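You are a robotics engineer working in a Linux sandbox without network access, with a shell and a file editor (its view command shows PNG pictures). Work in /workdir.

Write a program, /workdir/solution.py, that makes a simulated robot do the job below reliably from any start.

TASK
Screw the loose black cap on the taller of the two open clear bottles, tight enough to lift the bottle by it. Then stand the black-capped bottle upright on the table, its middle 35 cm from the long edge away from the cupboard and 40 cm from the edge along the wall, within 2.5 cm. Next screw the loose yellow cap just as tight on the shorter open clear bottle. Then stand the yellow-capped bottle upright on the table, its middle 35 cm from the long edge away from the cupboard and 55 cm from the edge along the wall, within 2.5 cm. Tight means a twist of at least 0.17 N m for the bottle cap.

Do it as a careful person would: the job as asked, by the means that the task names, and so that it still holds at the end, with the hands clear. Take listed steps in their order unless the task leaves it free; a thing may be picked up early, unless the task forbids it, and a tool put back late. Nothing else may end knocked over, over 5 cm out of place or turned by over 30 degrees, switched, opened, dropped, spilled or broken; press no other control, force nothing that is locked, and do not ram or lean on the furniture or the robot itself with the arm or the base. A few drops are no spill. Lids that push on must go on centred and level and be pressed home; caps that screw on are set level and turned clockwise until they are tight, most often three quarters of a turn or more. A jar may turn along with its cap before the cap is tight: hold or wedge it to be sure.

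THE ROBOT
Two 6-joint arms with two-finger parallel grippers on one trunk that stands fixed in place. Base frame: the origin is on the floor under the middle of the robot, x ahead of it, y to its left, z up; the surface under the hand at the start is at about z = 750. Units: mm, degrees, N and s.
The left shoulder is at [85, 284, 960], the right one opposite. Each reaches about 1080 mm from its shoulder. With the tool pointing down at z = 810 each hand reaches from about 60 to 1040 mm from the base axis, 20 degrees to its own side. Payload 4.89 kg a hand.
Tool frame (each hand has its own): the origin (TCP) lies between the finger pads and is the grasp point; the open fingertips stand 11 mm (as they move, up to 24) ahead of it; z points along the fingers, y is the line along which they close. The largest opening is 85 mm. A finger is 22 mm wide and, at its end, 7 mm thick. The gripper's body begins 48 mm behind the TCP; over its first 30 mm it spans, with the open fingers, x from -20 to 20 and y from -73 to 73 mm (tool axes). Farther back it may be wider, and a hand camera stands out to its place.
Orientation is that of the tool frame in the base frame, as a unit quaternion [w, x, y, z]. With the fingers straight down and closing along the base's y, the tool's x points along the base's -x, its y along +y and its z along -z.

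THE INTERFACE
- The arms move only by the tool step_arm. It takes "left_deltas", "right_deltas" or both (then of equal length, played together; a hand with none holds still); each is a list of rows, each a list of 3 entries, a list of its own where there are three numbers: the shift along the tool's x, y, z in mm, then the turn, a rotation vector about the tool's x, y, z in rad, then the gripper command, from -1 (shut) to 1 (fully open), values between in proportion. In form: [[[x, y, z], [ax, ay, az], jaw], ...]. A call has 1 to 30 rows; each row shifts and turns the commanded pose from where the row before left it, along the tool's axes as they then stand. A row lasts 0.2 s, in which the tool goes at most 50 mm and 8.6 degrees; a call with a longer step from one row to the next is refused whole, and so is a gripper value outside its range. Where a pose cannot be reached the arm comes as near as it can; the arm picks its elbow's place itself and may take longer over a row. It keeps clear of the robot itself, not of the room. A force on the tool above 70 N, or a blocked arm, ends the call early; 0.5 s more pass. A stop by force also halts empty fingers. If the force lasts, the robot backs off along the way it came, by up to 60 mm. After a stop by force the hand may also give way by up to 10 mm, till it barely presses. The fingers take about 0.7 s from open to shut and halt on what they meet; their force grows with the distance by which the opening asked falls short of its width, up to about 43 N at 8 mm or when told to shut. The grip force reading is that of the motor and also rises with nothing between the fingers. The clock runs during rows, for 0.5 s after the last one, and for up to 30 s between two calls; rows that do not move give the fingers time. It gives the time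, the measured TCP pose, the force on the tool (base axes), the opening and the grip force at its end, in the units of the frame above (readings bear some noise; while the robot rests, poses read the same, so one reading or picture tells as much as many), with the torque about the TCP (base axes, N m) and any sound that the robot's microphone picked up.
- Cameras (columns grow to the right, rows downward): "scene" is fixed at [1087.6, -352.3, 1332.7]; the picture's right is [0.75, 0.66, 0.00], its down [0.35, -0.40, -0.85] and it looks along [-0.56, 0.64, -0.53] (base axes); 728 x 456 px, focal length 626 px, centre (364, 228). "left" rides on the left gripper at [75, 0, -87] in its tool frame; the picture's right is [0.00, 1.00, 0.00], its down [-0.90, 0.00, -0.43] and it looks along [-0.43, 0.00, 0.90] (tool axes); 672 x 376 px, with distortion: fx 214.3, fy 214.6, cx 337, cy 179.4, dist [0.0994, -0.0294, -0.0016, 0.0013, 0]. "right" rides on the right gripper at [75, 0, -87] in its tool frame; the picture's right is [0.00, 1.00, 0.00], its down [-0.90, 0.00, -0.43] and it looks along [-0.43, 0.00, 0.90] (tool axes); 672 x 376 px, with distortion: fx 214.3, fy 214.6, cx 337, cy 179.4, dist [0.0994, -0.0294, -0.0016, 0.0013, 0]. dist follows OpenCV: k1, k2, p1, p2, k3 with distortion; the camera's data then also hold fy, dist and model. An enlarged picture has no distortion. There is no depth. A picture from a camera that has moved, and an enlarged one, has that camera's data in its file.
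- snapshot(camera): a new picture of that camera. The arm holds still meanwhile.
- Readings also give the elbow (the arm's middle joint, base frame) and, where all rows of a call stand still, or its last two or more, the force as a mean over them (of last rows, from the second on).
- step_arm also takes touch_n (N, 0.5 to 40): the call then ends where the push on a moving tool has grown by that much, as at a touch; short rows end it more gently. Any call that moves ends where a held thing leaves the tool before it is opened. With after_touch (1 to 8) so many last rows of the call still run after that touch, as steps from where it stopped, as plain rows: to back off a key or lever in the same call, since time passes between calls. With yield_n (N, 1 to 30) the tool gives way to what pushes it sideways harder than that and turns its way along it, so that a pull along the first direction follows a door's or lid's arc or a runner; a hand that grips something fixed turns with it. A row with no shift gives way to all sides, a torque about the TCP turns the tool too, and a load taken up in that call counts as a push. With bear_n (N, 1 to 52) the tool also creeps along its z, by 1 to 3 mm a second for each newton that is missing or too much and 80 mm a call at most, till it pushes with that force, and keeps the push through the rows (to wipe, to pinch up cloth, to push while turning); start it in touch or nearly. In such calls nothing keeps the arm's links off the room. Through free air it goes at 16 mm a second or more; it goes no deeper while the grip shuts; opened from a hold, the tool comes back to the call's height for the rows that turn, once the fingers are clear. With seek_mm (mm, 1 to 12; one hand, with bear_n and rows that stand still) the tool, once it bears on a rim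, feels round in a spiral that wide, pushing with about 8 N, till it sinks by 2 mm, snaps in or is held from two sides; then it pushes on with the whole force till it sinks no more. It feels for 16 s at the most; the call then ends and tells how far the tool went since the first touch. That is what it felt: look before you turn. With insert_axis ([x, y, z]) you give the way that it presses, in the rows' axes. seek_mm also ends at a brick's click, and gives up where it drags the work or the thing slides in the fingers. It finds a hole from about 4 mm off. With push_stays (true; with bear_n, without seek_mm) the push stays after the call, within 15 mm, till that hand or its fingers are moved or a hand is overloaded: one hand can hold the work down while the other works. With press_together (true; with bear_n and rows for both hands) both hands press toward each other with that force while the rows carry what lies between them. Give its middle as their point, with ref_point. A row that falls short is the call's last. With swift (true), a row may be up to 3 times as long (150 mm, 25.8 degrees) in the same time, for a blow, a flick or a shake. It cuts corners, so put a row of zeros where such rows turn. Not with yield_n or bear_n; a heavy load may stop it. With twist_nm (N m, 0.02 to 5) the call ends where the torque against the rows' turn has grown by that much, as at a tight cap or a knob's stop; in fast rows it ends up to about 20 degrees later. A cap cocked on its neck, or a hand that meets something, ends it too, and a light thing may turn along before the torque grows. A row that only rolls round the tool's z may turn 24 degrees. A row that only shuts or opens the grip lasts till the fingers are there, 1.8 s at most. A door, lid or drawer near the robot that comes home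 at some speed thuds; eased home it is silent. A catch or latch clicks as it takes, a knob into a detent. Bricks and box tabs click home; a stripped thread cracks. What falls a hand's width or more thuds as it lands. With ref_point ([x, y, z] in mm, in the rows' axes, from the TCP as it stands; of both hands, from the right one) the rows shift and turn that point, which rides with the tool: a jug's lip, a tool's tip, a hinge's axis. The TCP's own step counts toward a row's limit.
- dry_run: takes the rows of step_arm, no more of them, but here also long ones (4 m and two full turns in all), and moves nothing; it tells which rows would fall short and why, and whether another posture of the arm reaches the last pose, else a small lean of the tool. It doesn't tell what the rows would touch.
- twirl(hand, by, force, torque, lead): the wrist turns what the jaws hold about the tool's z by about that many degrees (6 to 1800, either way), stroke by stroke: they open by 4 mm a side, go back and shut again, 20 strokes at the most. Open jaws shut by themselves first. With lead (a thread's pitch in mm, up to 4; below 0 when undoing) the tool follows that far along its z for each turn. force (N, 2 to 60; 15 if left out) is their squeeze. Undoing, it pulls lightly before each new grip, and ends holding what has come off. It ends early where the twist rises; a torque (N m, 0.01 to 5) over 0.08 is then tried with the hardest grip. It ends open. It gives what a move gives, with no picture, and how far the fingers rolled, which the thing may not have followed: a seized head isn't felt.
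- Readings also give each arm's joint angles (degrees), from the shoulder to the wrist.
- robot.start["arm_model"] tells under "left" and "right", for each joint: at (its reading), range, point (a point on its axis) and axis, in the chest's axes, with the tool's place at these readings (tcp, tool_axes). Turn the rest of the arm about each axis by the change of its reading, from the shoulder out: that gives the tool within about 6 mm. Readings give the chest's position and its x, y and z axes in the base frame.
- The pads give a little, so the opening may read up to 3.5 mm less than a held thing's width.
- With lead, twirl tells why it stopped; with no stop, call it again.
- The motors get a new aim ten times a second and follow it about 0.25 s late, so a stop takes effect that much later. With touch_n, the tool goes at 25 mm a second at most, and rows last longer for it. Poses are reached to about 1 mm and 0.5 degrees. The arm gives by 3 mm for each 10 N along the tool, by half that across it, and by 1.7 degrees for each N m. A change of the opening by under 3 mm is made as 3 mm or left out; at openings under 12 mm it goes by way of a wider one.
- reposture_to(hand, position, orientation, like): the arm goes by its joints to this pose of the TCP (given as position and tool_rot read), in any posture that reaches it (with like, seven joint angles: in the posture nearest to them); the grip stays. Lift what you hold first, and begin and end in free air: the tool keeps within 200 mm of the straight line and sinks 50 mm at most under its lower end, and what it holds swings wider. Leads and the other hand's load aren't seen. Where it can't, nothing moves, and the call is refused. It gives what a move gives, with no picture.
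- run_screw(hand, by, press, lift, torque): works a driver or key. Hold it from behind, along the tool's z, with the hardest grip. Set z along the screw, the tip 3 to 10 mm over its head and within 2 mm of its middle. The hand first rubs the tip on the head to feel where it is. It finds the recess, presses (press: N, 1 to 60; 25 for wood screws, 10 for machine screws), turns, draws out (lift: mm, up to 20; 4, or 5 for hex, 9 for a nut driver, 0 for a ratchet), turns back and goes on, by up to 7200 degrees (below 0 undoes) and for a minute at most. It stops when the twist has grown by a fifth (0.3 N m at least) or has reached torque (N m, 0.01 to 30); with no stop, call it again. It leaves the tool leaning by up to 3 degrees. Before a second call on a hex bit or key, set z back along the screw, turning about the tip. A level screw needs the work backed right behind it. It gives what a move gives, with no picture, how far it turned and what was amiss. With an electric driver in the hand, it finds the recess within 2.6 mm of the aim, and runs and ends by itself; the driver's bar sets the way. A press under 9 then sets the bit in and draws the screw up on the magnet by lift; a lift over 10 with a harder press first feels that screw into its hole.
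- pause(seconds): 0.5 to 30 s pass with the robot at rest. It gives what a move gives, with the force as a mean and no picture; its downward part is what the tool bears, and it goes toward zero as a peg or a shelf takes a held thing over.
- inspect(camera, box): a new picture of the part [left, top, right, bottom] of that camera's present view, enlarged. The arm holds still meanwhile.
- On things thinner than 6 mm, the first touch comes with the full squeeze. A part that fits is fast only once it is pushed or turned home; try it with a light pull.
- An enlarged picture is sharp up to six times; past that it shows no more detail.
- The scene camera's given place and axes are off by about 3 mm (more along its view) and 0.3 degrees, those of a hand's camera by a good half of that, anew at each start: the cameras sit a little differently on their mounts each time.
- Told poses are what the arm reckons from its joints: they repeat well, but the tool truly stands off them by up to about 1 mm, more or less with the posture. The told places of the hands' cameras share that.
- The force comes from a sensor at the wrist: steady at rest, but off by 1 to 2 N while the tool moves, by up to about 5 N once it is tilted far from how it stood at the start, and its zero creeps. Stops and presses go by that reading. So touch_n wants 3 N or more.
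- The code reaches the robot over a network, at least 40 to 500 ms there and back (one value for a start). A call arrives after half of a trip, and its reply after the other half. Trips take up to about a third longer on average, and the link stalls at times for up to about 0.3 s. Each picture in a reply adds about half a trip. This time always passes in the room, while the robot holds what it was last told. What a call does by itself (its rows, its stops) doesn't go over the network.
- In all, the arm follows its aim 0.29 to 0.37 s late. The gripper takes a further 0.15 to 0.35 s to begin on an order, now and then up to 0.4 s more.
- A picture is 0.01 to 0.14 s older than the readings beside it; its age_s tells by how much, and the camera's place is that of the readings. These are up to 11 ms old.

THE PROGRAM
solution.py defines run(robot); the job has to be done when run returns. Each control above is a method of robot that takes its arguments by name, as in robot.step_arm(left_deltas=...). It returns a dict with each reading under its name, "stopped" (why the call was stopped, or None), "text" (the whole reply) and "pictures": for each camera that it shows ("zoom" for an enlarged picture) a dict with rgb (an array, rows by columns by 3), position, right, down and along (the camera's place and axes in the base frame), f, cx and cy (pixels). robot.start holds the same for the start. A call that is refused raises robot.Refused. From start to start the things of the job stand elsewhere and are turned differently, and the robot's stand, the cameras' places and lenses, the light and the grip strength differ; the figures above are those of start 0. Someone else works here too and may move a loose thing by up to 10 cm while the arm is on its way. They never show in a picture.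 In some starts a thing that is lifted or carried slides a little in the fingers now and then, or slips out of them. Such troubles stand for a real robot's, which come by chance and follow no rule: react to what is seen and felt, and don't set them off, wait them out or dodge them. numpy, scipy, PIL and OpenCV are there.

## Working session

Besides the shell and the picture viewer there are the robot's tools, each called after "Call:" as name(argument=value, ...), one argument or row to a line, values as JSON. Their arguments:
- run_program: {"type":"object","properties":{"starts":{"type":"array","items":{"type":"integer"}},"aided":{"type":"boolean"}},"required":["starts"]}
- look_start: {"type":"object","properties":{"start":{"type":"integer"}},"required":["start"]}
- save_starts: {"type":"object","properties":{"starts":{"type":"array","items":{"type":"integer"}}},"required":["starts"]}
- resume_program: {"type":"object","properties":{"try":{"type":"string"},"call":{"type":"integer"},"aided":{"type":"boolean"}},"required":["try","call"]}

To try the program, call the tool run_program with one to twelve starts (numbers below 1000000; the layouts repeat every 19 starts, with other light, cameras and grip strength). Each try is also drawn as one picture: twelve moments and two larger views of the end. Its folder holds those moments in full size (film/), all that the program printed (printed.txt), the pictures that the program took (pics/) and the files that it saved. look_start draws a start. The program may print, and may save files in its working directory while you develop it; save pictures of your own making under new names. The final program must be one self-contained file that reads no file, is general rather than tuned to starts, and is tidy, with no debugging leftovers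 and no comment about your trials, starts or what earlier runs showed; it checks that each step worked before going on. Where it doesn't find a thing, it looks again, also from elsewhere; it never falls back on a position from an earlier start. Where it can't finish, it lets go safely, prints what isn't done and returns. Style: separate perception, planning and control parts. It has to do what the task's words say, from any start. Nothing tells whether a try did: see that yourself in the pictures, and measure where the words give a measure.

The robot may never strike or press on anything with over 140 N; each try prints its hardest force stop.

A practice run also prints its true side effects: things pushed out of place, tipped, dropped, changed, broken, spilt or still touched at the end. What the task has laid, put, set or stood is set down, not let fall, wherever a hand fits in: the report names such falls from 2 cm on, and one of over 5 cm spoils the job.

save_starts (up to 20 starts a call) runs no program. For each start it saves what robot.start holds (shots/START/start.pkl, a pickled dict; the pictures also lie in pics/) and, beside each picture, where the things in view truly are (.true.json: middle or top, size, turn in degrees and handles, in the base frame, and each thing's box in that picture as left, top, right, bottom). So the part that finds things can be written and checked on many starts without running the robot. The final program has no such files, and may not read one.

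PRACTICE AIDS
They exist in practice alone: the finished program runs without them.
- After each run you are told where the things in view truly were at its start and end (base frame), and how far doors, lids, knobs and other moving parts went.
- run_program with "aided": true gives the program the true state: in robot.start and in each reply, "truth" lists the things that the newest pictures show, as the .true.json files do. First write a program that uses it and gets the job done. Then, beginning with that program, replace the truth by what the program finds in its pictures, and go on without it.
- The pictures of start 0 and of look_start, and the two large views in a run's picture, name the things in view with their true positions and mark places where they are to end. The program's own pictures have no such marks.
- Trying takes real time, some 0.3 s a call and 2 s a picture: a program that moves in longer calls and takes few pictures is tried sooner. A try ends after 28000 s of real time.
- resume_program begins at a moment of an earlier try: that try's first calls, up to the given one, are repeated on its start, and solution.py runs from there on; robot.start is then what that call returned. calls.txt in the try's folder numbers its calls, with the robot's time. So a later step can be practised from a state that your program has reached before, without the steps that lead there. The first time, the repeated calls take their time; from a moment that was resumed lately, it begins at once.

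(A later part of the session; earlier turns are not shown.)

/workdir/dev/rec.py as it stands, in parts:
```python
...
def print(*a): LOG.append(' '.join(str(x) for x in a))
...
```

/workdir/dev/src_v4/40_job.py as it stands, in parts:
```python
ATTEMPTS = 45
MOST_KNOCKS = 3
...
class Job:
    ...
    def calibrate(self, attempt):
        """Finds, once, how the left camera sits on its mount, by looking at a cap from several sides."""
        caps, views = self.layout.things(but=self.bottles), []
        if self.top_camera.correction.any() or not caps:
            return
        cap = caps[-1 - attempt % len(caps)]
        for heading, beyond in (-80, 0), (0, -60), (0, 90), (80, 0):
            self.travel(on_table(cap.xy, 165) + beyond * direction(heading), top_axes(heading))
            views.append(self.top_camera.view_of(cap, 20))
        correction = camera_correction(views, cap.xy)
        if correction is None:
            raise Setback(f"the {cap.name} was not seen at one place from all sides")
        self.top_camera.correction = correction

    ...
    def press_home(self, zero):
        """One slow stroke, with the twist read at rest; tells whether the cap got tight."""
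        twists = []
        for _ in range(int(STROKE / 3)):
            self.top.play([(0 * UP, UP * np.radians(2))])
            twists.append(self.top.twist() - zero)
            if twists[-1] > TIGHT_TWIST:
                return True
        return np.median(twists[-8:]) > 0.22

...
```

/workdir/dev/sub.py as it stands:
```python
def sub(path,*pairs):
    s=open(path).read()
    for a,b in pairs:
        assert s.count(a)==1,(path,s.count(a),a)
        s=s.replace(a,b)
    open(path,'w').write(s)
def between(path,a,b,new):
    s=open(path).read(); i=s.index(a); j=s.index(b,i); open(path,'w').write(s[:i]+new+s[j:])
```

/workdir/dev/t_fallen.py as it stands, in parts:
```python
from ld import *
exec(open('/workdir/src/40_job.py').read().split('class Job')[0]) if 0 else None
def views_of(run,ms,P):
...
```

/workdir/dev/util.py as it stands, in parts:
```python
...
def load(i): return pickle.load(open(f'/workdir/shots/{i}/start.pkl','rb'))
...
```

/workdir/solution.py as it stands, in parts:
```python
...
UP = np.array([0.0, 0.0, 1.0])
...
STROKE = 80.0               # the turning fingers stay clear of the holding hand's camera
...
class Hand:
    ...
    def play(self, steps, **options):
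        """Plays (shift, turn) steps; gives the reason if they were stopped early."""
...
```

Call:
run_program(
  starts=[122,124,132,133,134,135,136,137,138,139],
  aided=true,
)

```text
start 122: the program ran to its end; ended at 778 s after 444 calls; force stops 0; side effects: none; picture: runs/016_start122/film.png
truly, at the start (base frame, mm): large travel bottle middle [828.0, 160.0, 803.0], turned 55.0 degrees; table top top [1050.0, -25.0, 750.0], turned 0.0 degrees; small travel bottle middle [789.0, -89.0, 785.0], turned 7.0 degrees; bottle cap middle [700.0, 230.0, 758.0], turned 0.0 degrees; bottle cap middle [700.0, 60.0, 758.0], turned 0.0 degrees; bottle cap middle [950.0, -330.0, 831.0], turned -85.0 degrees; jar lid middle [940.0, -200.0, 779.0], turned 0.0 degrees
truly, at the end (base frame, mm): large travel bottle middle [931.0, 206.0, 803.0], turned 55.0 degrees; table top top [1050.0, -25.0, 750.0], turned 0.0 degrees; small travel bottle middle [930.0, 54.0, 785.0], turned 7.0 degrees; bottle cap middle [930.0, 54.0, 816.0], turned 104.0 degrees; bottle cap middle [931.0, 206.0, 851.0], turned 139.0 degrees; jar lid middle [940.0, -200.0, 779.0], turned 0.0 degrees; travel jar middle [940.0, -200.0, 766.0], turned 0.0 degrees; bottle cap middle [950.0, -330.0, 831.0], turned -85.0 degrees
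truly, parts that move: white spray button slides from 0 (shut) to 5 (open) mm: -0 at the start, -0 to -0 on the way, -0 at the end; blue spray button slides from 0 (shut) to 5 (open) mm: -0 at the start, -0 to -0 on the way, -0 at the end
['the held thing slipped out.', 'The job is done.'] 776.6

start 124: the program ran to its end; ended at 742 s after 513 calls; force stops 0; side effects: none; picture: runs/016_start124/film.png
truly, at the start (base frame, mm): large travel bottle middle [750.0, 165.0, 803.0], turned 47.0 degrees; table top top [1000.0, -25.0, 750.0], turned 0.0 degrees; small travel bottle middle [788.0, 32.0, 785.0], turned 103.0 degrees; bottle cap middle [650.0, 60.0, 758.0], turned 0.0 degrees; bottle cap middle [650.0, 230.0, 758.0], turned 0.0 degrees; jar lid middle [890.0, -200.0, 779.0], turned 0.0 degrees; travel jar middle [890.0, -200.0, 766.0], turned 0.0 degrees; bottle cap middle [900.0, -330.0, 831.0], turned -85.0 degrees
truly, at the end (base frame, mm): large travel bottle middle [883.0, 201.0, 803.0], turned 47.0 degrees; table top top [1000.0, -25.0, 750.0], turned 0.0 degrees; small travel bottle middle [882.0, 53.0, 785.0], turned 103.0 degrees; bottle cap middle [882.0, 53.0, 816.0], turned 109.0 degrees; bottle cap middle [883.0, 201.0, 851.0], turned -1.0 degrees; bottle cap middle [900.0, -330.0, 831.0], turned -85.0 degrees; jar lid middle [890.0, -200.0, 779.0], turned 0.0 degrees; medium travel bottle middle [900.0, -330.0, 793.0], turned -85.0 degrees; travel jar middle [890.0, -200.0, 766.0], turned 0.0 degrees
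truly, parts that move: white spray button slides from 0 (shut) to 5 (open) mm: -0 at the start, -0 to -0 on the way, -0 at the end; blue spray button slides from 0 (shut) to 5 (open) mm: -0 at the start, -0 to -0 on the way, -0 at the end; soap pump slides from 0 (shut) to 11 (open) mm: -0 at the start, -0 to -0 on the way, -0 at the end; pump swivel turns from 0 (shut) to 360 (open) degrees: 0 at the start, 0 to 0 on the way, 0 at the end
['the held thing slipped out.', 'the held thing slipped out.', 'The job is done.'] 741.6

start 132: the program ran to its end; ended at 542 s after 361 calls; force stops 0; side effects: none; picture: runs/016_start132/film.png
truly, at the start (base frame, mm): large travel bottle middle [822.0, 240.0, 803.0], turned 56.0 degrees; table top top [1000.0, 25.0, 750.0], turned 0.0 degrees; small travel bottle middle [790.0, -5.0, 785.0], turned -43.0 degrees; bottle cap middle [650.0, 280.0, 758.0], turned 0.0 degrees; bottle cap middle [650.0, 110.0, 758.0], turned 0.0 degrees; white spray button middle [999.0, 496.0, 859.0], slid to -0.0 (shut 0.0, open 5.0); spray hood middle [999.0, 496.0, 856.0], turned -25.0 degrees; bottle cap middle [900.0, -280.0, 831.0], turned -85.0 degrees; spray top middle [999.0, 496.0, 803.0], turned -25.0 degrees
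truly, at the end (base frame, mm): large travel bottle middle [879.0, 251.0, 803.0], turned 55.0 degrees; table top top [1000.0, 25.0, 750.0], turned 0.0 degrees; small travel bottle middle [879.0, 102.0, 785.0], turned -41.0 degrees; bottle cap middle [879.0, 102.0, 816.0], turned 111.0 degrees; bottle cap middle [900.0, -280.0, 831.0], turned -85.0 degrees; medium travel bottle middle [900.0, -280.0, 793.0], turned -85.0 degrees; bottle cap middle [879.0, 251.0, 851.0], turned 113.0 degrees; jar lid middle [890.0, -150.0, 779.0], turned 0.0 degrees; travel jar middle [890.0, -150.0, 766.0], turned 0.0 degrees; kitchen scale tare button middle [854.0, -515.0, 769.0], slid to -0.0 (shut 0.0, open 2.0)
truly, parts that move: white spray button slides from 0 (shut) to 5 (open) mm: -0 at the start, -0 to -0 on the way, -0 at the end; kitchen scale tare button slides from 0 (shut) to 2 (open) mm: -0 at the start, -0 to -0 on the way, -0 at the end; blue spray button slides from 0 (shut) to 5 (open) mm: -0 at the start, -0 to -0 on the way, -0 at the end; soap pump slides from 0 (shut) to 11 (open) mm: -0 at the start, -0 to -0 on the way, -0 at the end
['The job is done.'] 540.9

start 133: the program ran to its end; ended at 550 s after 364 calls; force stops 0; side effects: none; picture: runs/016_start133/film.png
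truly, at the start (base frame, mm): large travel bottle middle [853.0, 219.0, 803.0], turned 122.0 degrees; table top top [1000.0, 25.0, 750.0], turned 0.0 degrees; small travel bottle middle [712.0, 3.0, 785.0], turned -39.0 degrees; bottle cap middle [650.0, 280.0, 758.0], turned 0.0 degrees; bottle cap middle [650.0, 110.0, 758.0], turned 0.0 degrees
truly, at the end (base frame, mm): large travel bottle middle [882.0, 248.0, 803.0], turned 123.0 degrees; table top top [1000.0, 25.0, 750.0], turned 0.0 degrees; small travel bottle middle [882.0, 99.0, 785.0], turned -38.0 degrees; bottle cap middle [882.0, 99.0, 816.0], turned 113.0 degrees; bottle cap middle [900.0, -280.0, 831.0], turned -85.0 degrees; medium travel bottle middle [900.0, -280.0, 793.0], turned -85.0 degrees; bottle cap middle [882.0, 248.0, 851.0], turned 107.0 degrees; jar lid middle [890.0, -150.0, 779.0], turned 0.0 degrees; travel jar middle [890.0, -150.0, 766.0], turned 0.0 degrees; kitchen scale tare button middle [854.0, -515.0, 769.0], slid to -0.0 (shut 0.0, open 2.0)
truly, parts that move: kitchen scale tare button slides from 0 (shut) to 2 (open) mm: -0 at the start, -0 to -0 on the way, -0 at the end; white spray button slides from 0 (shut) to 5 (open) mm: -0 at the start, -0 to -0 on the way, -0 at the end; blue spray button slides from 0 (shut) to 5 (open) mm: -0 at the start, -0 to -0 on the way, -0 at the end; pump swivel turns from 0 (shut) to 360 (open) degrees: 0 at the start, 0 to 0 on the way, 0 at the end
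['The job is done.'] 549.1

start 134: the program ran to its end; ended at 496 s after 346 calls; force stops 0; side effects: none; picture: runs/016_start134/film.png
truly, at the start (base frame, mm): large travel bottle middle [754.0, 178.0, 803.0], turned -127.0 degrees; table top top [950.0, -25.0, 750.0], turned 0.0 degrees; small travel bottle middle [803.0, -40.0, 785.0], turned -16.0 degrees; white spray button middle [949.0, 446.0, 859.0], slid to -0.0 (shut 0.0, open 5.0); spray hood middle [949.0, 446.0, 856.0], turned -25.0 degrees; spray top middle [949.0, 446.0, 803.0], turned -25.0 degrees; bottle cap middle [600.0, 230.0, 758.0], turned 0.0 degrees; blue spray button middle [1011.0, 436.0, 874.0], slid to -0.0 (shut 0.0, open 5.0); slim spray bottle middle [949.0, 446.0, 795.0], turned -25.0 degrees; bottle cap middle [600.0, 60.0, 758.0], turned 0.0 degrees; spray top middle [1011.0, 436.0, 811.0], turned 20.0 degrees; tall spray bottle middle [1011.0, 436.0, 803.0], turned 20.0 degrees; jar lid middle [840.0, -200.0, 779.0], turned 0.0 degrees; bottle cap middle [850.0, -330.0, 831.0], turned -85.0 degrees; travel jar middle [840.0, -200.0, 766.0], turned 0.0 degrees; soap pump middle [1112.0, 451.0, 913.0], slid to -0.0 (shut 0.0, open 11.0)
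truly, at the end (base frame, mm): large travel bottle middle [832.0, 205.0, 803.0], turned -128.0 degrees; table top top [950.0, -25.0, 750.0], turned 0.0 degrees; small travel bottle middle [832.0, 53.0, 785.0], turned -16.0 degrees; bottle cap middle [832.0, 53.0, 816.0], turned 108.0 degrees; bottle cap middle [850.0, -330.0, 831.0], turned -85.0 degrees; bottle cap middle [832.0, 205.0, 851.0], turned 105.0 degrees; jar lid middle [840.0, -200.0, 779.0], turned 0.0 degrees; medium travel bottle middle [850.0, -330.0, 793.0], turned -85.0 degrees; travel jar middle [840.0, -200.0, 766.0], turned 0.0 degrees; bottle cap middle [940.0, -335.0, 831.0], turned -95.0 degrees; kitchen scale tare button middle [804.0, -565.0, 769.0], slid to -0.0 (shut 0.0, open 2.0); medium travel bottle middle [940.0, -335.0, 793.0], turned -95.0 degrees
truly, parts that move: white spray button slides from 0 (shut) to 5 (open) mm: -0 at the start, -0 to -0 on the way, -0 at the end; blue spray button slides from 0 (shut) to 5 (open) mm: -0 at the start, -0 to -0 on the way, -0 at the end; soap pump slides from 0 (shut) to 11 (open) mm: -0 at the start, -0 to -0 on the way, -0 at the end; kitchen scale tare button slides from 0 (shut) to 2 (open) mm: -0 at the start, -0 to -0 on the way, -0 at the end; pump swivel turns from 0 (shut) to 360 (open) degrees: 0 at the start, 0 to 0 on the way, 0 at the end
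['The job is done.'] 494.8

start 135: the program ran to its end; ended at 533 s after 362 calls; force stops 0; side effects: none; picture: runs/016_start135/film.png
truly, at the start (base frame, mm): large travel bottle middle [694.0, 219.0, 803.0], turned -116.0 degrees; table top top [1000.0, 25.0, 750.0], turned 0.0 degrees; small travel bottle middle [724.0, -21.0, 785.0], turned -159.0 degrees; bottle cap middle [650.0, 280.0, 758.0], turned 0.0 degrees; bottle cap middle [650.0, 110.0, 758.0], turned 0.0 degrees; white spray button middle [999.0, 496.0, 859.0], slid to -0.0 (shut 0.0, open 5.0); spray hood middle [999.0, 496.0, 856.0], turned -25.0 degrees; spray top middle [999.0, 496.0, 803.0], turned -25.0 degrees; jar lid middle [890.0, -150.0, 779.0], turned 0.0 degrees; bottle cap middle [900.0, -280.0, 831.0], turned -85.0 degrees; travel jar middle [890.0, -150.0, 766.0], turned 0.0 degrees
truly, at the end (base frame, mm): large travel bottle middle [880.0, 251.0, 803.0], turned -115.0 degrees; table top top [1000.0, 25.0, 750.0], turned 0.0 degrees; small travel bottle middle [880.0, 104.0, 785.0], turned -159.0 degrees; bottle cap middle [880.0, 104.0, 816.0], turned 111.0 degrees; bottle cap middle [900.0, -280.0, 831.0], turned -85.0 degrees; medium travel bottle middle [900.0, -280.0, 793.0], turned -85.0 degrees; bottle cap middle [880.0, 251.0, 851.0], turned 138.0 degrees; jar lid middle [890.0, -150.0, 779.0], turned 0.0 degrees; travel jar middle [890.0, -150.0, 766.0], turned 0.0 degrees; kitchen scale tare button middle [854.0, -515.0, 769.0], slid to -0.0 (shut 0.0, open 2.0)
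truly, parts that move: white spray button slides from 0 (shut) to 5 (open) mm: -0 at the start, -0 to -0 on the way, -0 at the end; kitchen scale tare button slides from 0 (shut) to 2 (open) mm: -0 at the start, -0 to -0 on the way, -0 at the end; blue spray button slides from 0 (shut) to 5 (open) mm: -0 at the start, -0 to -0 on the way, -0 at the end
['The job is done.'] 532.5

start 136: the program ran to its end; ended at 530 s after 376 calls; force stops 0; side effects: none; picture: runs/016_start136/film.png
truly, at the start (base frame, mm): large travel bottle middle [701.0, 175.0, 803.0], turned 23.0 degrees; table top top [1000.0, -25.0, 750.0], turned 0.0 degrees; small travel bottle middle [829.0, -73.0, 785.0], turned 151.0 degrees; bottle cap middle [650.0, 230.0, 758.0], turned 0.0 degrees; bottle cap middle [650.0, 60.0, 758.0], turned 0.0 degrees
truly, at the end (base frame, mm): large travel bottle middle [885.0, 198.0, 803.0], turned 23.0 degrees; table top top [1000.0, -25.0, 750.0], turned 0.0 degrees; small travel bottle middle [883.0, 46.0, 785.0], turned 148.0 degrees; bottle cap middle [883.0, 46.0, 816.0], turned 106.0 degrees; bottle cap middle [900.0, -330.0, 831.0], turned -85.0 degrees; bottle cap middle [885.0, 198.0, 851.0], turned 123.0 degrees; jar lid middle [890.0, -200.0, 779.0], turned 0.0 degrees; medium travel bottle middle [900.0, -330.0, 793.0], turned -85.0 degrees; travel jar middle [890.0, -200.0, 766.0], turned 0.0 degrees
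truly, parts that move: white spray button slides from 0 (shut) to 5 (open) mm: -0 at the start, -0 to -0 on the way, -0 at the end; blue spray button slides from 0 (shut) to 5 (open) mm: -0 at the start, -0 to -0 on the way, -0 at the end
['The job is done.'] 529.9

start 137: the program ran to its end; ended at 639 s after 389 calls; force stops 0; side effects: none; picture: runs/016_start137/film.png
truly, at the start (base frame, mm): large travel bottle middle [883.0, 234.0, 803.0], turned 157.0 degrees; table top top [1050.0, 25.0, 750.0], turned 0.0 degrees; small travel bottle middle [877.0, 51.0, 785.0], turned -147.0 degrees; bottle cap middle [700.0, 280.0, 758.0], turned 0.0 degrees; bottle cap middle [700.0, 110.0, 758.0], turned 0.0 degrees
truly, at the end (base frame, mm): large travel bottle middle [935.0, 251.0, 803.0], turned 156.0 degrees; table top top [1050.0, 25.0, 750.0], turned 0.0 degrees; small travel bottle middle [934.0, 101.0, 785.0], turned -154.0 degrees; bottle cap middle [934.0, 101.0, 816.0], turned 108.0 degrees; bottle cap middle [950.0, -280.0, 831.0], turned -85.0 degrees
truly, parts that move: white spray button slides from 0 (shut) to 5 (open) mm: -0 at the start, -0 to -0 on the way, -0 at the end; blue spray button slides from 0 (shut) to 5 (open) mm: -0 at the start, -0 to -0 on the way, -0 at the end
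['The job is done.'] 637.9

start 138: the program ran to its end; ended at 522 s after 338 calls; force stops 0; side effects: none; picture: runs/016_start138/film.png
truly, at the start (base frame, mm): large travel bottle middle [704.0, 171.0, 803.0], turned -61.0 degrees; table top top [950.0, -25.0, 750.0], turned 0.0 degrees; small travel bottle middle [773.0, -33.0, 785.0], turned -23.0 degrees; bottle cap middle [600.0, 230.0, 758.0], turned 0.0 degrees; bottle cap middle [600.0, 60.0, 758.0], turned 0.0 degrees; white spray button middle [949.0, 446.0, 859.0], slid to -0.0 (shut 0.0, open 5.0); spray hood middle [949.0, 446.0, 856.0], turned -25.0 degrees; spray top middle [949.0, 446.0, 803.0], turned -25.0 degrees; slim spray bottle middle [949.0, 446.0, 795.0], turned -25.0 degrees; jar lid middle [840.0, -200.0, 779.0], turned 0.0 degrees; blue spray button middle [1011.0, 436.0, 874.0], slid to -0.0 (shut 0.0, open 5.0); travel jar middle [840.0, -200.0, 766.0], turned 0.0 degrees; spray top middle [1011.0, 436.0, 811.0], turned 20.0 degrees
truly, at the end (base frame, mm): large travel bottle middle [833.0, 200.0, 803.0], turned -63.0 degrees; table top top [950.0, -25.0, 750.0], turned 0.0 degrees; small travel bottle middle [832.0, 50.0, 785.0], turned -24.0 degrees; bottle cap middle [832.0, 50.0, 816.0], turned 108.0 degrees; bottle cap middle [850.0, -330.0, 831.0], turned -85.0 degrees; bottle cap middle [833.0, 200.0, 851.0], turned 127.0 degrees; jar lid middle [840.0, -200.0, 779.0], turned 0.0 degrees; medium travel bottle middle [850.0, -330.0, 793.0], turned -85.0 degrees; travel jar middle [840.0, -200.0, 766.0], turned 0.0 degrees; bottle cap middle [940.0, -335.0, 831.0], turned -95.0 degrees; kitchen scale tare button middle [804.0, -565.0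, 769.0], slid to -0.0 (shut 0.0, open 2.0); medium travel bottle middle [940.0, -335.0, 793.0], turned -95.0 degrees
truly, parts that move: white spray button slides from 0 (shut) to 5 (open) mm: -0 at the start, -0 to -0 on the way, -0 at the end; blue spray button slides from 0 (shut) to 5 (open) mm: -0 at the start, -0 to -0 on the way, -0 at the end; kitchen scale tare button slides from 0 (shut) to 2 (open) mm: -0 at the start, -0 to -0 on the way, -0 at the end
['The job is done.'] 521.2

start 139: the program ran to its end; ended at 621 s after 351 calls; force stops 0; side effects: none; picture: runs/016_start139/film.png
truly, at the start (base frame, mm): large travel bottle middle [754.0, 182.0, 803.0], turned 132.0 degrees; table top top [1000.0, -25.0, 750.0], turned 0.0 degrees; small travel bottle middle [810.0, 1.0, 785.0], turned 111.0 degrees; bottle cap middle [650.0, 230.0, 758.0], turned 0.0 degrees; bottle cap middle [900.0, -330.0, 831.0], turned -85.0 degrees; jar lid middle [890.0, -200.0, 779.0], turned 0.0 degrees; travel jar middle [890.0, -200.0, 766.0], turned 0.0 degrees; medium travel bottle middle [900.0, -330.0, 793.0], turned -85.0 degrees; bottle cap middle [650.0, 60.0, 758.0], turned 0.0 degrees; white spray button middle [999.0, 446.0, 859.0], slid to -0.0 (shut 0.0, open 5.0); spray hood middle [999.0, 446.0, 856.0], turned -25.0 degrees; spray top middle [999.0, 446.0, 803.0], turned -25.0 degrees; bottle cap middle [990.0, -335.0, 831.0], turned -95.0 degrees; slim spray bottle middle [999.0, 446.0, 795.0], turned -25.0 degrees; medium travel bottle middle [990.0, -335.0, 793.0], turned -95.0 degrees; blue spray button middle [1061.0, 436.0, 874.0], slid to -0.0 (shut 0.0, open 5.0)
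truly, at the end (base frame, mm): large travel bottle middle [880.0, 201.0, 803.0], turned 133.0 degrees; table top top [1000.0, -25.0, 750.0], turned 0.0 degrees; small travel bottle middle [880.0, 53.0, 785.0], turned 112.0 degrees; bottle cap middle [880.0, 53.0, 816.0], turned 109.0 degrees; bottle cap middle [900.0, -330.0, 831.0], turned -85.0 degrees; bottle cap middle [880.0, 201.0, 851.0], turned 92.0 degrees; jar lid middle [890.0, -200.0, 779.0], turned 0.0 degrees; medium travel bottle middle [900.0, -330.0, 793.0], turned -85.0 degrees; travel jar middle [890.0, -200.0, 766.0], turned 0.0 degrees
truly, parts that move: white spray button slides from 0 (shut) to 5 (open) mm: -0 at the start, -0 to -0 on the way, -0 at the end; blue spray button slides from 0 (shut) to 5 (open) mm: -0 at the start, -0 to -0 on the way, -0 at the end
['The job is done.'] 619.4
```

```bash
cd /workdir; grep -h "  ! " runs/016_*/log.txt | cut -c1-210; grep -h "turn_tight\|press_home" runs/016_*/log.txt | awk '{printf "%s %s %s; ", $2,$3,$4}'; echo; grep -h "held cap" runs/016_*/log.txt | cut -d'[' -f2 | tr '\n' ' '; echo; grep -A12 "slipped out" runs/016_start124/log.txt | grep -v "layout\|bottle  " | cut -c1-170; grep -A7 "slipped out" runs/016_start122/log.txt | cut -c1-170
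```

```text
  ! 53 94.7 travel<seat_cap<screw_on step_arm ['heard: thud', 'stopped in row 6 (left hand): the held thing left the tool; the commanded pose is now the measured one'] [761.2, 197.7, 901.3] 0.0 38.4
  ! 148 273.1 seat_cap<screw_on step_arm ['the left tool went since the first touch: [0.5, -0.4, -9.5]', 'stopped in row 3 (left hand): it sank and bears again, or is held from two sides; the commanded pose is 
  ! 325 579.3 seat_cap<screw_on step_arm ['the left tool went since the first touch: [0.7, -0.8, -9.4]', 'stopped in row 3 (left hand): it sank and bears again, or is held from two sides; the commanded pose is 
  ! 66 105.8 travel<seat_cap<screw_on step_arm ['stopped in row 3 (left hand): the held thing left the tool; the commanded pose is now the measured one'] [701.6, 77.6, 896.7] 0.0 37.6
  ! 139 222.5 seat_cap<screw_on step_arm ['stopped in row 6 (left hand): the held thing left the tool; the commanded pose is now the measured one'] [704.6, 61.9, 792.4] 0.0 38.4
  ! 194 306.8 seat_cap<screw_on step_arm ['the left tool went since the first touch: [0.5, 1.4, -9.3]', 'stopped in row 3 (left hand): it sank and bears again, or is held from two sides; the commanded pose is n
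  ! 235 367.5 seat_cap<screw_on step_arm ['the left tool went since the first touch: [2.5, 0.9, 0.1]', 'stopped in row 3 (left hand): it sank and bears again, or is held from two sides; the commanded pose is no
  ! 70 114.3 seat_cap<screw_on step_arm ['the left tool went since the first touch: [1.5, 1.2, -9.3]', 'stopped in row 3 (left hand): it sank and bears again, or is held from two sides; the commanded pose is no
  ! 230 360.9 seat_cap<screw_on step_arm ['the left tool went since the first touch: [-0.8, -1.3, -9.5]', 'stopped in row 3 (left hand): it sank and bears again, or is held from two sides; the commanded pose is
  ! 71 112.6 seat_cap<screw_on step_arm ['the left tool went since the first touch: [-0.5, 1.4, -9.5]', 'stopped in row 3 (left hand): it sank and bears again, or is held from two sides; the commanded pose is n
  ! 71 108.6 seat_cap<screw_on step_arm ['the left tool went since the first touch: [0.1, 2.5, -9.4]', 'stopped in row 3 (left hand): it sank and bears again, or is held from two sides; the commanded pose is no
  ! 251 366.2 seat_cap<screw_on step_arm ['the left tool went since the first touch: [-2.2, 0.9, -9.3]', 'stopped in row 3 (left hand): it sank and bears again, or is held from two sides; the commanded pose is 
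  ! 71 131.3 seat_cap<screw_on step_arm ['the left tool went since the first touch: [-0.7, -0.9, -9.6]', 'stopped in row 3 (left hand): it sank and bears again, or is held from two sides; the commanded pose is 
  ! 247 421.7 seat_cap<screw_on step_arm ['the left tool went since the first touch: [-0.5, 2.6, -9.4]', 'stopped in row 3 (left hand): it sank and bears again, or is held from two sides; the commanded pose is 
  ! 215 341.8 seat_cap<screw_on step_arm ['the left tool went since the first touch: [-1.1, -1.1, -9.4]', 'stopped in row 3 (left hand): it sank and bears again, or is held from two sides; the commanded pose is
  ! 234 427.5 seat_cap<screw_on step_arm ['the left tool went since the first touch: [-1.4, -0.1, -9.5]', 'stopped in row 3 (left hand): it sank and bears again, or is held from two sides; the commanded pose is
press_home (True, 0.33,; turn_tight (True, 362); press_home (True, 0.32,; turn_tight (True, 362); press_home (True, 0.35,; turn_tight (True, 375); press_home (True, 0.34,; turn_tight (True, 371); press_home (True, 0.5,; turn_tight (True, 362); press_home (True, 0.4,; turn_tight (True, 362); press_home (True, 0.48,; turn_tight (True, 361); press_home (True, 0.36,; turn_tight (True, 367); press_home (True, 0.44,; turn_tight (True, 362); press_home (True, 0.33,; turn_tight (True, 370); press_home (True, 0.38,; turn_tight (True, 362); press_home (True, 0.34,; turn_tight (True, 370); press_home (True, 0.66,; turn_tight (True, 363); press_home (True, 0.42,; turn_tight (True, 363); press_home (True, 0.35,; turn_tight (True, 361); press_home (True, 0.33,; turn_tight (True, 374); press_home (True, 0.47,; turn_tight (True, 361); press_home (True, 0.37,; turn_tight (True, 361); press_home (True, 0.64,; turn_tight (True, 362); press_home (True, 0.36,; turn_tight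 (True, 361); 
53.2  0.2] 54.6 -2.5] 56.5  0. ] 57.8  0. ] 64.9 -0.3] 47.2  1.8] 52.2  1.1] 48.3  1.2] 50.8  1.2] 51.2  0.7] 46.1  1. ] 51.1  0.8] 58.5  1.8] 57.9  0.8] 52.6 -0.3] 48.1  2.3] 60.5 -0.5] 56.7  0.2] 60.9 -0.7] 54.9 -1.1] 
Looking again: the held thing slipped out.
      black cap  [624.3 -22. ] [([644, 60], 0.83, 'yel'), ([624, -22], 0.6, 'dar'), ([839, 98], 0.42, 'dar'), ([1024, 468], 0.37, 'dar')]
      yellow cap  [644.3  60.5] [([644, 60], 0.83, 'yel'), ([839, 98], 0.42, 'dar'), ([634, -34], 0.42, 'dar'), ([1024, 468], 0.37, 'dar')]
   92 examine<right<screw_on black cap [0.31, 0.8] [627.  -25.3] 96 hollow 0.00 -0.02 moved [ 2.6 -3.3] err [1.  0.7] z 762.0 tilt 90
   97 examine<right<screw_on black cap [0.29, 0.78] [626.6 -25.4] 95 hollow 0.09 -0.17 moved [-0.4 -0.1] err [0.6 0.6] z 762.0 tilt 90
   righting black cap (array([-85.1,  45. ]), array([-114.8,  -45. ]), array([681.8, 133. ]), array([0., 0., 1.]))
   101 pick<tip<right<screw_on black cap [0.49, 0.81] [626.8 -27. ] 95 hollow 0.00 -0.10 moved [ 0.2 -1.6] err [ 0.8 -1. ] z 762.0 tilt 90
   103 pick<tip<right<screw_on black cap [0.35, 0.76] [627.1 -27.1] 94 hollow 0.00 -0.21 moved [ 0.3 -0.1] err [ 1.1 -1.1] z 762.0 tilt 90
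   117 examine<right<screw_on black cap [0.88, 0.72] [679.6 134.4] up hollow 0.00 -0.37 moved [-2.3  1.4] err [0.6 0.4] z 758.0 tilt 0
   120 take_hold<screw_on taller bottle [0.59] [741.5 -46.8] up  moved [2.2 0.2] err [-0.5  0.2] z 803.0 tilt 0
--
Looking again: the held thing slipped out.
      black cap  [691.8  80.5] [([644, 60], 0.86, 'yel'), ([692, 80], 0.74, 'dar'), ([994, 440], 0.43, 'dar'), ([839, 98], 0.41, 'dar')]
      yellow cap  [644.3  60.5] [([644, 60], 0.86, 'yel'), ([994, 440], 0.43, 'dar'), ([839, 98], 0.41, 'dar'), ([1022, 473], 0.38, 'oth')]
   166 examine<right<screw_on black cap [0.85, 0.71] [695.3  81.6] up hollow 0.00 -0.43 moved [3.5 1.1] err [0.3 0.6] z 758.0 tilt 0
   169 take_hold<screw_on taller bottle [0.56] [742.1 -46.4] up  moved [2.8 0.6] err [0.1 0.6] z 803.0 tilt 0
   172 take_hold<screw_on taller bottle [0.41] [742.4 -45.8] up  moved [0.3 0.5] err [0.4 1.2] z 803.0 tilt 0
   178 see_neck<screw_on taller bottle [0.49] [741.4 -45.4] up  moved [-1.   0.5] err [-0.6  0.6] z 803.0 tilt 0
   182 pick<seat_cap<screw_on black cap [0.82, 0.43] [695.4  81.2] up hollow 0.00 -0.25 moved [ 0.1 -0.5] err [0.4 0.2] z 758.0 tilt 0
   184 pick<seat_cap<screw_on black cap [0.85, 0.57] [695.7  81.3] up hollow 0.00 -0.19 moved [0.2 0.1] err [0.7 0.3] z 758.0 tilt 0
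   192 held cap [56.5  0. ]
Looking again: the held thing slipped out.
      taller bottle  [825.1 162.9] [([825, 163], 0.52, 'dar')]
      shorter bottle  [787.1 -87. ] [([787, -87], 0.51, 'dar')]
      black cap  [965.2 250.1] [([700, 63], 0.88, 'yel'), ([965, 250], 0.61, 'dar')]
      yellow cap  [699.9  63.1] [([700, 63], 0.88, 'yel')]
   77 layout t 124.5 [580.9 605.9] -0.11 capped [False, False] 7295
   79 examine<right<screw_on black cap [0.41, 0.85] [963.7 244. ] -85 hollow 0.00 0.00 moved [-1.5 -6.1] err [-0.3  0. ] z 762.0 tilt 90
   79 examine<right<screw_on black cap [0.41, 0.85] [963.7 244. ] -85 hollow 0.00 0.00 moved [0. 0.] err [-0.3  0. ] z 762.0 tilt 90
```

```bash
cd /workdir && for r in 010 012 016; do echo $r $(grep -h "since the first touch" runs/${r}_*/log.txt | wc -l) $(grep -h " seat_cap \[" runs/${r}_*/log.txt | wc -l); done; python3 - <<'EOF'
import pickle,glob,numpy as np
from scipy.spatial.transform import Rotation as R
for run in sorted(glob.glob('runs/016_*'))[2:9]:
    C=pickle.load(open(run+'/calls.pkl','rb')); seq=[]; 
    for i,c in enumerate(C):
        if c[1].startswith('press_home') and c[2]=='step_arm':
            A=R.from_quat(np.roll(c[4]['left_tool_rot'],-1)).as_matrix(); h=np.degrees(np.arctan2(A[1,1],A[0,1]))
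            if not seq: z=(C[i-1][4]['left_torque'][2]+C[i-2][4]['left_torque'][2])/2; h0=h
            seq.append('%.0f:%.2f'%(h0-h,(C[i+1][4]['left_torque'][2]+C[i+2][4]['left_torque'][2])/2-z))
        elif seq and not c[1].startswith('press_home'): print(run[-3:],' '.join(seq[-14:])); seq=[]
EOF
grep -A10 "slipped out" runs/016_start122/log.txt | tail -3 | cut -c1-170
```

```text
010 22 21
012 6 8
016 13 20
132 0:0.16 2:0.18 4:0.21 6:0.22 -352:0.24 -350:0.27 -348:0.29 -346:0.28 -344:0.30 -343:0.51
132 0:0.17 2:0.20 4:0.23 6:0.23 8:0.20 10:0.20 12:0.21 13:0.41
133 0:0.21 2:0.21 4:0.23 6:0.26 7:0.28 10:0.28 12:0.28 14:0.29 15:0.48
133 0:0.14 2:0.16 4:0.17 6:0.19 8:0.19 10:0.20 12:0.20 14:0.21 16:0.18 18:0.22 20:0.36
134 0:0.18 2:0.21 4:0.23 6:0.26 8:0.27 10:0.29 12:0.27 14:0.28 16:0.44
134 0:0.19 2:0.19 4:0.21 6:0.22 8:0.22 10:0.24 12:0.23 14:0.20 16:0.16 18:0.23 20:0.34
135 0:0.19 2:0.21 4:0.23 6:0.23 8:0.26 10:0.28 12:0.29 14:0.29 16:0.39
135 0:0.18 2:0.19 4:0.21 6:0.21 8:0.20 10:0.20 12:0.23 14:0.21 16:0.20 18:0.30 20:0.34
136 0:0.20 2:0.19 4:0.21 6:0.24 7:0.26 10:0.27 12:0.29 14:0.29 16:0.31 -343:0.66
136 0:0.17 2:0.18 4:0.18 6:0.20 8:0.21 10:0.20 12:0.20 14:0.43
137 0:0.18 2:0.20 4:0.20 6:0.22 8:0.24 10:0.28 12:0.27 14:0.27 16:0.35
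137 0:0.16 2:0.17 4:0.19 6:0.20 8:0.23 10:0.21 12:0.20 14:0.20 16:0.19 18:0.16 20:0.17 22:0.25 24:0.30 26:0.34
138 0:0.21 2:0.21 4:0.25 6:0.27 8:0.30 10:0.32 12:0.31 14:0.31 16:0.46
138 0:0.17 2:0.17 4:0.19 6:0.22 8:0.21 10:0.21 12:0.21 14:0.38
   righting black cap (array([-62.9,  45. ]), array([-11.9,  45. ]), array([700.3, 285.6]), array([ 0.8, -0.6,  0. ]))
   83 pick<tip<right<screw_on black cap [0.41, 0.86] [964.  243.9] -84 hollow 0.24 0.00 moved [ 0.3 -0.1] err [ 0.  -0.1] z 762.0 tilt 90
   85 pick<tip<right<screw_on black cap [0.24, 0.74] [964.1 243.6] -86 hollow 0.07 0.00 moved [ 0.1 -0.3] err [ 0.1 -0.4] z 762.0 tilt 90
```

```bash
cd /workdir && grep -l "not seen at one place" runs/*/log.txt; PYTHONPATH=dev python3 - <<'EOF'
from sub import *
sub('src/40_job.py',
('ATTEMPTS = 45','ATTEMPTS = 35'),
('''        for _ in range(int(STROKE / 3)):
            self.top.play([(0 * UP, UP * np.radians(2))])
''','''        for _ in range(int(STROKE / 2)):
            self.top.play([(0 * UP, UP * np.radians(1.2))])
'''),
('''        """Finds, once, how the left camera sits on its mount, by looking at a cap from several sides."""''',
'''        """Finds, at the outset, how the left camera sits on its mount, by looking at a cap from several sides."""'''),
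('if self.top_camera.correction.any() or not caps:','if self.top_camera.correction.any() or not caps or attempt > 4:'))
EOF
./mk.sh; awk 'length>120{print FILENAME":"FNR": "length}' src/*.py; python3 - <<'EOF'
import ast,re,collections
s=open('/workdir/solution.py').read(); t=ast.parse(s)
names=[n.name for n in ast.walk(t) if isinstance(n,(ast.FunctionDef,ast.ClassDef))]+[x.id for n in t.body if isinstance(n,ast.Assign) for tt in n.targets for x in ast.walk(tt) if isinstance(x,ast.Name)]+[a.asname or a.name for n in t.body if isinstance(n,(ast.Import,ast.ImportFrom)) for a in n.names]+[n.target.id for n in ast.walk(t) if isinstance(n,ast.AnnAssign)]
print([n for n in names if len(re.findall(r'\b'+n+r'\b',s))<2]); print('triple blanks',s.count('\n\n\n\n'))
EOF
cat src/40_job.py
```

```text
1505 solution.py
[]
triple blanks 0
ATTEMPTS = 35
MOST_KNOCKS = 3
PLACE_TOLERANCE = 14.0
SLIDE_TOLERANCE = 4.5       # a cap that sits this far off in the fingers still finds the neck
SNUG_TWIST = 0.15           # ends the free run of a cap
TIGHT_TWIST = 0.33
LEAST_TURN, MOST_TURN = 200.0, 900.0
PARKING = (np.array([540.0, -280.0, 980.0]), side_axes(50, 32))
LOOKOUTS = [(np.array(position, float), top_axes(heading, lean)) for position, heading, lean in (
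    ((600, 330, 1130), -15, 15), ((760, 0, 1130), 0, 10),
    ((660, 380, 1060), -45, 20), ((600, 20, 1060), 20, 20),
    ((800, 280, 1100), 0, 0), ((700, -40, 1080), 50, 15))]


class Job:
    """Does the steps in their order; before each, and after a setback, it looks anew and goes on from what it sees."""

    def __init__(self, robot):
        link, self.planner = Link(robot), Planner(robot.start)
        self.top = Hand(link, "left", self.planner.top, 0.0)
        self.holder = Hand(link, "right", self.planner.holder, 220.0)
        hands = self.top, self.holder
        self.top_camera = Camera(link, "left", hands, self.top)
        self.holder_camera = Camera(link, "right", hands, self.holder)
        self.scene_camera = Camera(link, "scene", hands)
        self.bottles = bottles_of_the_job()
        self.layout = Layout(None, self.bottles)
        self.holder_turned = False
        self.load = None

    def run(self):
        """Gives the steps that are not done."""
        knocks = 0
        for attempt in range(ATTEMPTS):
            try:
                self.clear_hands()
                self.survey(attempt)
                if all(bottle.placed for bottle in self.bottles):
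                    return []
                self.calibrate(attempt)
                self.next_step()
            except Setback as setback:
                print(f"Looking again: {setback}.")
                knocks += isinstance(setback, Knock)
            if knocks >= MOST_KNOCKS:
                break
        with suppress(Setback):
            self.clear_hands()
        return ([f"screwing on the {bottle.cap.name}" for bottle in self.bottles if not bottle.tight]
                + [f"standing the {bottle.name} at its place" for bottle in self.bottles if not bottle.placed])

    def next_step(self):
        fallen = [bottle for bottle in self.bottles if not bottle.upright]
        bottle = next(bottle for bottle in self.bottles if not bottle.placed)
        if fallen:
            self.right(fallen[0])
        elif not bottle.tight:
            self.screw_on(bottle)
        else:
            self.stand(bottle)

    # Looking

    def survey(self, attempt):
        """Looks over the table with all cameras, each time from other places."""
        layout, first = self.layout, 2 * attempt % len(LOOKOUTS)
        self.top.move(*LOOKOUTS[first])
        self.park_holder()
        cameras = self.top_camera, self.holder_camera, self.scene_camera
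        if layout.table is None:
            layout.table = find_table([view for camera in cameras for view in (camera.first, camera.whole())])
        if layout.table is None:
            raise Setback("the table's edges were not found")
        outlooks = [camera.outlook(layout.table) for camera in cameras]
        self.top.move(*LOOKOUTS[first + 1])
        Survey(outlooks + [self.top_camera.outlook(layout.table)], layout).renew()
        for bottle in self.bottles:
            bottle.placed = (bottle.tight and bottle.present and bottle.upright
                             and apart(bottle.xy, layout.table.place(bottle.place)) < PLACE_TOLERANCE)
        for bottle in self.bottles:
            if not bottle.present:
                raise Setback(f"the {bottle.name} was not found")

    def calibrate(self, attempt):
        """Finds, at the outset, how the left camera sits on its mount, by looking at a cap from several sides."""
        caps, views = self.layout.things(but=self.bottles), []
        if self.top_camera.correction.any() or not caps or attempt > 4:
            return
        cap = caps[-1 - attempt % len(caps)]
        for heading, beyond in (-80, 0), (0, -60), (0, 90), (80, 0):
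            self.travel(on_table(cap.xy, 165) + beyond * direction(heading), top_axes(heading))
            views.append(self.top_camera.view_of(cap, 20))
        correction = camera_correction(views, cap.xy)
        if correction is None:
            raise Setback(f"the {cap.name} was not seen at one place from all sides")
        self.top_camera.correction = correction

    def see(self, thing, views, reach=13.0):
        """Renews a thing's pose from close views, and gives its place."""
        if not (views and thing.find(views, reach)):
            thing.doubted.append(thing.xy)
            raise Setback(f"the {thing.name} is not where it was seen")
        return thing.xy

    def look_at(self, thing, camera=None):
        return self.see(thing, [(camera or self.top_camera).view_of(thing, 18)])

    def examine(self, thing):
        """Finds how a thing stands; one that lies or isn't plain to see is looked at from all sides."""
        views, reach = [], 20.0 + 0.27 * thing.length
        for pose in self.planner.lookouts(self.room(), thing.xy, self.top.width):
            self.travel(*pose)
            views.append(self.top_camera.view_of(thing, reach + 4))
            if not thing.lying and thing.find(views, reach) and not thing.lying:
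                return
        self.see(thing, views, reach)

    def see_neck(self, bottle, heading):
        """The middle of a held bottle's rim, from two sides."""
        views = []
        for part in (-0.5, 0.5):
            self.travel(on_table(bottle.xy, bottle.length + 65), top_axes(heading + part * STROKE))
            views.append(self.top_camera.view_of(bottle, 6))
        return on_table(self.see(bottle, views, 8.0), bottle.length)

    def check_held_cap(self):
        """Makes sure that the cap still sits in the fingers about as it was taken."""
        top = self.top
        foot = top.position + CAP_DEPTH * top.axes[:, 2]
        view = self.top_camera.close_up(foot + CAP_HEIGHT / 2 * UP + 22 * BALL)
        fit, offset = find_held_cap(view, foot, top.axes)
        if not top.holds(CAP_RADIUS) or fit < HELD_CAP_SEEN or abs(offset) > SLIDE_TOLERANCE:
            raise Setback("the cap has slid in the fingers")

    # Getting about

    def room(self, *but):
        return Room.of(self.layout, but, self.holder.spheres())

    def travel(self, position, axes, lowest=TRAVEL_HEIGHT, clearance=CLEARANCE):
        """Takes the left hand up, across and down to a pose."""
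        top = self.top
        height = self.planner.crossing_height(self.room(), top.width, top.pose, (position, axes), lowest, clearance)
        top.rise_to(height)
        top.move(raised(position, height), axes)
        if height > position[2] + 0.5:
            top.move(position, axes, stride=25)

    def park_holder(self):
        if self.holder_turned:
            self.holder.move(*PARKING)
        else:
            self.holder.reposture(*PARKING, SIDE_POSTURE)
            self.holder_turned = True

    def clear_hands(self):
        """Lets go with both hands and takes them away from the things."""
        top, holder = self.top, self.holder
        if self.layout.clutter is None:
            return
        if top.shut or top.position[2] < TRAVEL_HEIGHT + 20:
            self.let_go()
        top.set_opening(46)
        self.travel(*LOOKOUTS[0])
        if holder.shut:
            holder.release(8, 24)
            holder.shift(-HOLD_BACK * direction(heading_of(holder.axes[:, 2])), stride=12)
        holder.rise_to(TABLE_Z + 200)
        self.park_holder()

    # Taking and putting

    def pick(self, thing, grip, radius, lift):
        """Takes a thing where it is this thick, looking twice on the way down, and lifts it."""
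        top, axis = self.top, thing.axis
        top.open_to(grip.opening)
        self.travel(*grip.pose(thing.xy, HOVER))
        top.move(*grip.pose(self.look_at(thing), 20 + radius), stride=25)
        self.look_at(thing)
        if abs(thing.axis @ axis) < 0.95:
            raise Setback(f"the {thing.name} has turned")
        if top.feel(*grip.pose(thing.xy)):
            raise Setback(f"the fingers met the {thing.name} too early")
        top.grasp(radius, thing.name)
        self.load, thing.present = thing, False
        top.shift(lift * UP, stride=lift / 3.5)

    def let_go(self, lowest=TABLE_Z + 20):
        """Lowers what the left hand holds until it stands, opens the fingers and takes them up."""
        top = self.top
        if self.load:
            self.load.xy, self.load.present = top.position[:2], True
            self.load = None
            if top.width > NECK_RADIUS:
                top.feel(np.r_[top.position[:2], lowest], top.axes, force=3.5, stride=2)
        if top.shut:
            top.release(8, 14)
        top.shift(50 * UP, stride=12)

    def set_down(self, position):
        """Leaves the held thing where it is due to stand with the hand at this position."""
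        self.let_go(lowest=position[2] - 6)

    def carry(self, bottle, target):
        """Lifts a bottle by its top and stands it at a spot."""
        plan = target is not None and self.planner.carry(self.layout, bottle, target)
        if not plan:
            raise Setback(f"no free way was found for the {bottle.name}")
        grip, path = plan
        self.pick(bottle, grip, bottle.handle[0], CARRY_LIFT)
        for xy in path[1:]:
            self.top.move(*grip.pose(xy, CARRY_LIFT), stride=14)
        self.set_down(grip.pose(target)[0])
        bottle.xy = target
        if apart(self.look_at(bottle), target) > 7:
            raise Setback(f"the {bottle.name} stands off its spot")

    def clear_spot(self, xy, reach, but):
        """Takes the job's other things away from a place; tells whether there were any."""
        near = [thing for thing in self.layout.things([but]) if apart(thing.xy, xy) < reach]
        for thing in near:
            if thing in self.bottles and thing.upright:
                self.carry(thing, self.planner.spot_aside(self.layout, thing, xy))
            else:
                self.examine(thing)
                self.tip(thing, self.planner.righting(self.room(thing), thing, shunned=[xy]))
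        return bool(near)

    def stand(self, bottle):
        goal = self.layout.table.place(bottle.place)
        self.clear_spot(goal, 60, but=bottle)
        self.carry(bottle, goal)
        print(f"The {bottle.name} stands at its place.")

    def right(self, thing):
        """Sees to it that a cap or a fallen bottle stands upright, a cap where it can be taken."""
        for _ in range(6):
            self.examine(thing)
            room = self.room(thing)
            if thing.upright and (thing in self.bottles or self.planner.cap_grip(room, thing)):
                return
            plan = self.planner.righting(room, thing)
            if plan or not self.clear_spot(thing.xy, ASIDE - 10, but=thing):
                self.tip(thing, plan)
        raise Setback(f"the {thing.name} does not stand upright")

    def tip(self, thing, plan):
        """Carries out a plan that puts a thing at a roomy spot and nearer to upright."""
        if plan is None:
            raise Setback(f"the {thing.name} is out of reach")
        grip, (position, axes), moved = plan
        lift = thing.length / 2 + 10
        self.pick(thing, grip, thing.radius, lift)
        self.travel(position + lift * UP, axes, TABLE_Z, CLEARANCE + thing.length / 2)
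        self.top.move(position + 10 * UP, axes, stride=10)
        self.set_down(position)
        thing.xy, thing.axis = moved.xy, moved.axis

    # Screwing a cap on

    def screw_on(self, bottle):
        if not bottle.capped:
            if not bottle.cap.present:
                raise Setback(f"the {bottle.cap.name} was not found")
            self.right(bottle.cap)
            bottle.turned = 0.0
        heading = self.ready_bottle(bottle)
        self.take_hold(bottle, heading)
        rim, axes = self.see_neck(bottle, heading), top_axes(heading + STROKE / 2)
        seat = rim + (CAP_DEPTH - SEAT_DEPTH) * UP
        if bottle.capped:
            self.reach_round_cap(seat, axes)
        else:
            self.seat_cap(bottle, rim, axes)
        if not self.turn_tight(bottle, seat, axes):
            self.unscrew(bottle, seat, heading)
            self.put_back(bottle.cap)
            raise Setback(f"the {bottle.cap.name} did not run true on its thread")
        bottle.tight = True
        print(f"The {bottle.cap.name} is tight.")

    def ready_bottle(self, bottle):
        """Moves a bottle if it can't be capped where it is, or if that keeps failing; gives the heading to hold it."""
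        bottle.misses += 1
        heading = self.planner.hold(self.layout, bottle, bottle.xy)
        if heading is None or bottle.misses > 3:
            bottle.misses = 1
            self.carry(bottle, self.planner.spot_to_cap(self.layout, bottle))
            heading = self.planner.hold(self.layout, bottle, bottle.xy)
        if heading is None:
            raise Setback(f"there is no room to hold the {bottle.name}")
        return heading

    def take_hold(self, bottle, heading):
        """Holds a bottle from the side with the right hand."""
        holder, grip, back = self.holder, grip_from_side(bottle, heading), -HOLD_BACK * direction(heading)[:2]
        self.travel(*LOOKOUTS[0])
        holder.set_opening(grip.opening)
        holder.move(*grip.pose(bottle.xy + back, HOLD_RISE))
        before = self.look_at(bottle, self.holder_camera) + back
        holder.move(*grip.pose(before, 20), stride=25)
        holder.move(*grip.pose(before), stride=8)
        if holder.feel(*grip.pose(self.look_at(bottle, self.holder_camera)), force=6, stride=5):
            holder.move(*grip.pose(before), stride=8)
            raise Setback(f"the right hand met something at the {bottle.name}")
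        holder.grasp(bottle.radius, bottle.name)

    def seat_cap(self, bottle, rim, axes):
        """Fetches a cap, low over the table, and sets it level on the neck; puts it back if that fails."""
        top, cap, on_rim = self.top, bottle.cap, rim + CAP_DEPTH * UP
        grip = self.planner.cap_grip(self.room(cap), cap)
        if grip is None:
            raise Setback(f"there is no room to take the {cap.name}")
        try:
            self.pick(cap, grip, CAP_RADIUS, CARRY_LIFT)
            top.move(*self.planner.low_stretch(self.room(), top.width, top.pose, (on_rim, axes)), stride=30)
            self.travel(on_rim + 24 * UP, axes, lowest=TABLE_Z)
            top.move(on_rim + 7 * UP, axes, stride=10)
            self.check_held_cap()
            top.feel(on_rim - (SEAT_DEPTH + 6) * UP, axes, stride=2)
            if on_rim[2] - top.position[2] < SEAT_DEPTH - SLIDE_TOLERANCE:
                top.play([STILL] * 3, bear_n=6, seek_mm=5)
            if not top.holds(CAP_RADIUS) or abs(on_rim[2] - top.position[2] - SEAT_DEPTH) > SLIDE_TOLERANCE:
                raise Setback("the cap did not sink onto the neck")
        except Setback:
            if top.holds(CAP_RADIUS):
                self.put_back(cap)
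            elif self.load:
                bottle.misses = 0
            raise
        self.load, bottle.capped = None, True

    def put_back(self, cap):
        """Sets the held cap down near where it came from."""
        self.top.shift(20 * UP, stride=6)
        place = self.planner.tipping_place(self.room(), cap.xy)
        if place is None:
            raise Setback(f"there is no room for the {cap.name}")
        position, axes = grip_from_above(place[1], 0).pose(place[0])
        self.travel(position + CARRY_LIFT * UP, axes, lowest=TABLE_Z)
        self.set_down(position)

    def reach_round_cap(self, seat, axes):
        """Brings the open fingers down beside a cap that sits on its neck."""
        self.top.set_opening(2 * CAP_RADIUS + 22)
        self.top.move(seat + 25 * UP, axes, stride=12)
        if self.top.feel(seat, axes):
            raise Setback("the fingers met the cap too early")

    def regrip(self, seat, axes):
        self.top.open_to(2 * CAP_RADIUS + 9)
        self.top.move(seat, axes)
        self.top.grasp(CAP_RADIUS, "cap")

    def turn_tight(self, bottle, seat, axes):
        """Turns a seated cap clockwise until it is tight; tells whether it got so after a likely turn."""
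        top, snug = self.top, False
        while bottle.turned < MOST_TURN:
            self.regrip(seat, axes)
            if not self.holder.holds(bottle.radius):
                raise Setback(f"the {bottle.name} is no longer held")
            start, zero = heading_of(top.axes[:, 1]), top.twist()
            tight = snug and self.press_home(zero)
            snug = not snug and self.run_down(zero)
            bottle.turned += wrapped(start - heading_of(top.axes[:, 1]))
            if tight:
                return bottle.turned > LEAST_TURN
        return False

    def run_down(self, zero):
        """One quick stroke; tells whether the cap began to resist."""
        step = UP * (THREAD_PITCH * 4 / 360 + 0.03), UP * np.radians(4)
        stopped = self.top.play([step] * int(STROKE / 4), twist_nm=SNUG_TWIST)
        return bool(stopped) or self.top.twist() - zero > 0.1

    def press_home(self, zero):
        """One slow stroke, with the twist read at rest; tells whether the cap got tight."""
        twists = []
        for _ in range(int(STROKE / 2)):
            self.top.play([(0 * UP, UP * np.radians(1.2))])
            twists.append(self.top.twist() - zero)
            if twists[-1] > TIGHT_TWIST:
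                return True
        return np.median(twists[-8:]) > 0.22

    def unscrew(self, bottle, seat, heading):
        """Turns a cap back until its thread is free, and keeps hold of it."""
        step = -UP * THREAD_PITCH * 4 / 360, -UP * np.radians(4)
        for _ in range(int(min(bottle.turned, 400) / STROKE) + 2):
            self.regrip(seat, top_axes(heading - STROKE / 2))
            self.top.play([step] * int(STROKE / 4))
        bottle.turned = 0.0
        if self.top.feel(self.top.position + 14 * UP, self.top.axes, force=8):
            raise Setback(f"the {bottle.cap.name} does not come off")
        self.load, bottle.capped = bottle.cap, False


def run(robot):
    undone = Job(robot).run()
    print("Not done: " + "; ".join(undone) + "." if undone else "The job is done.")
```

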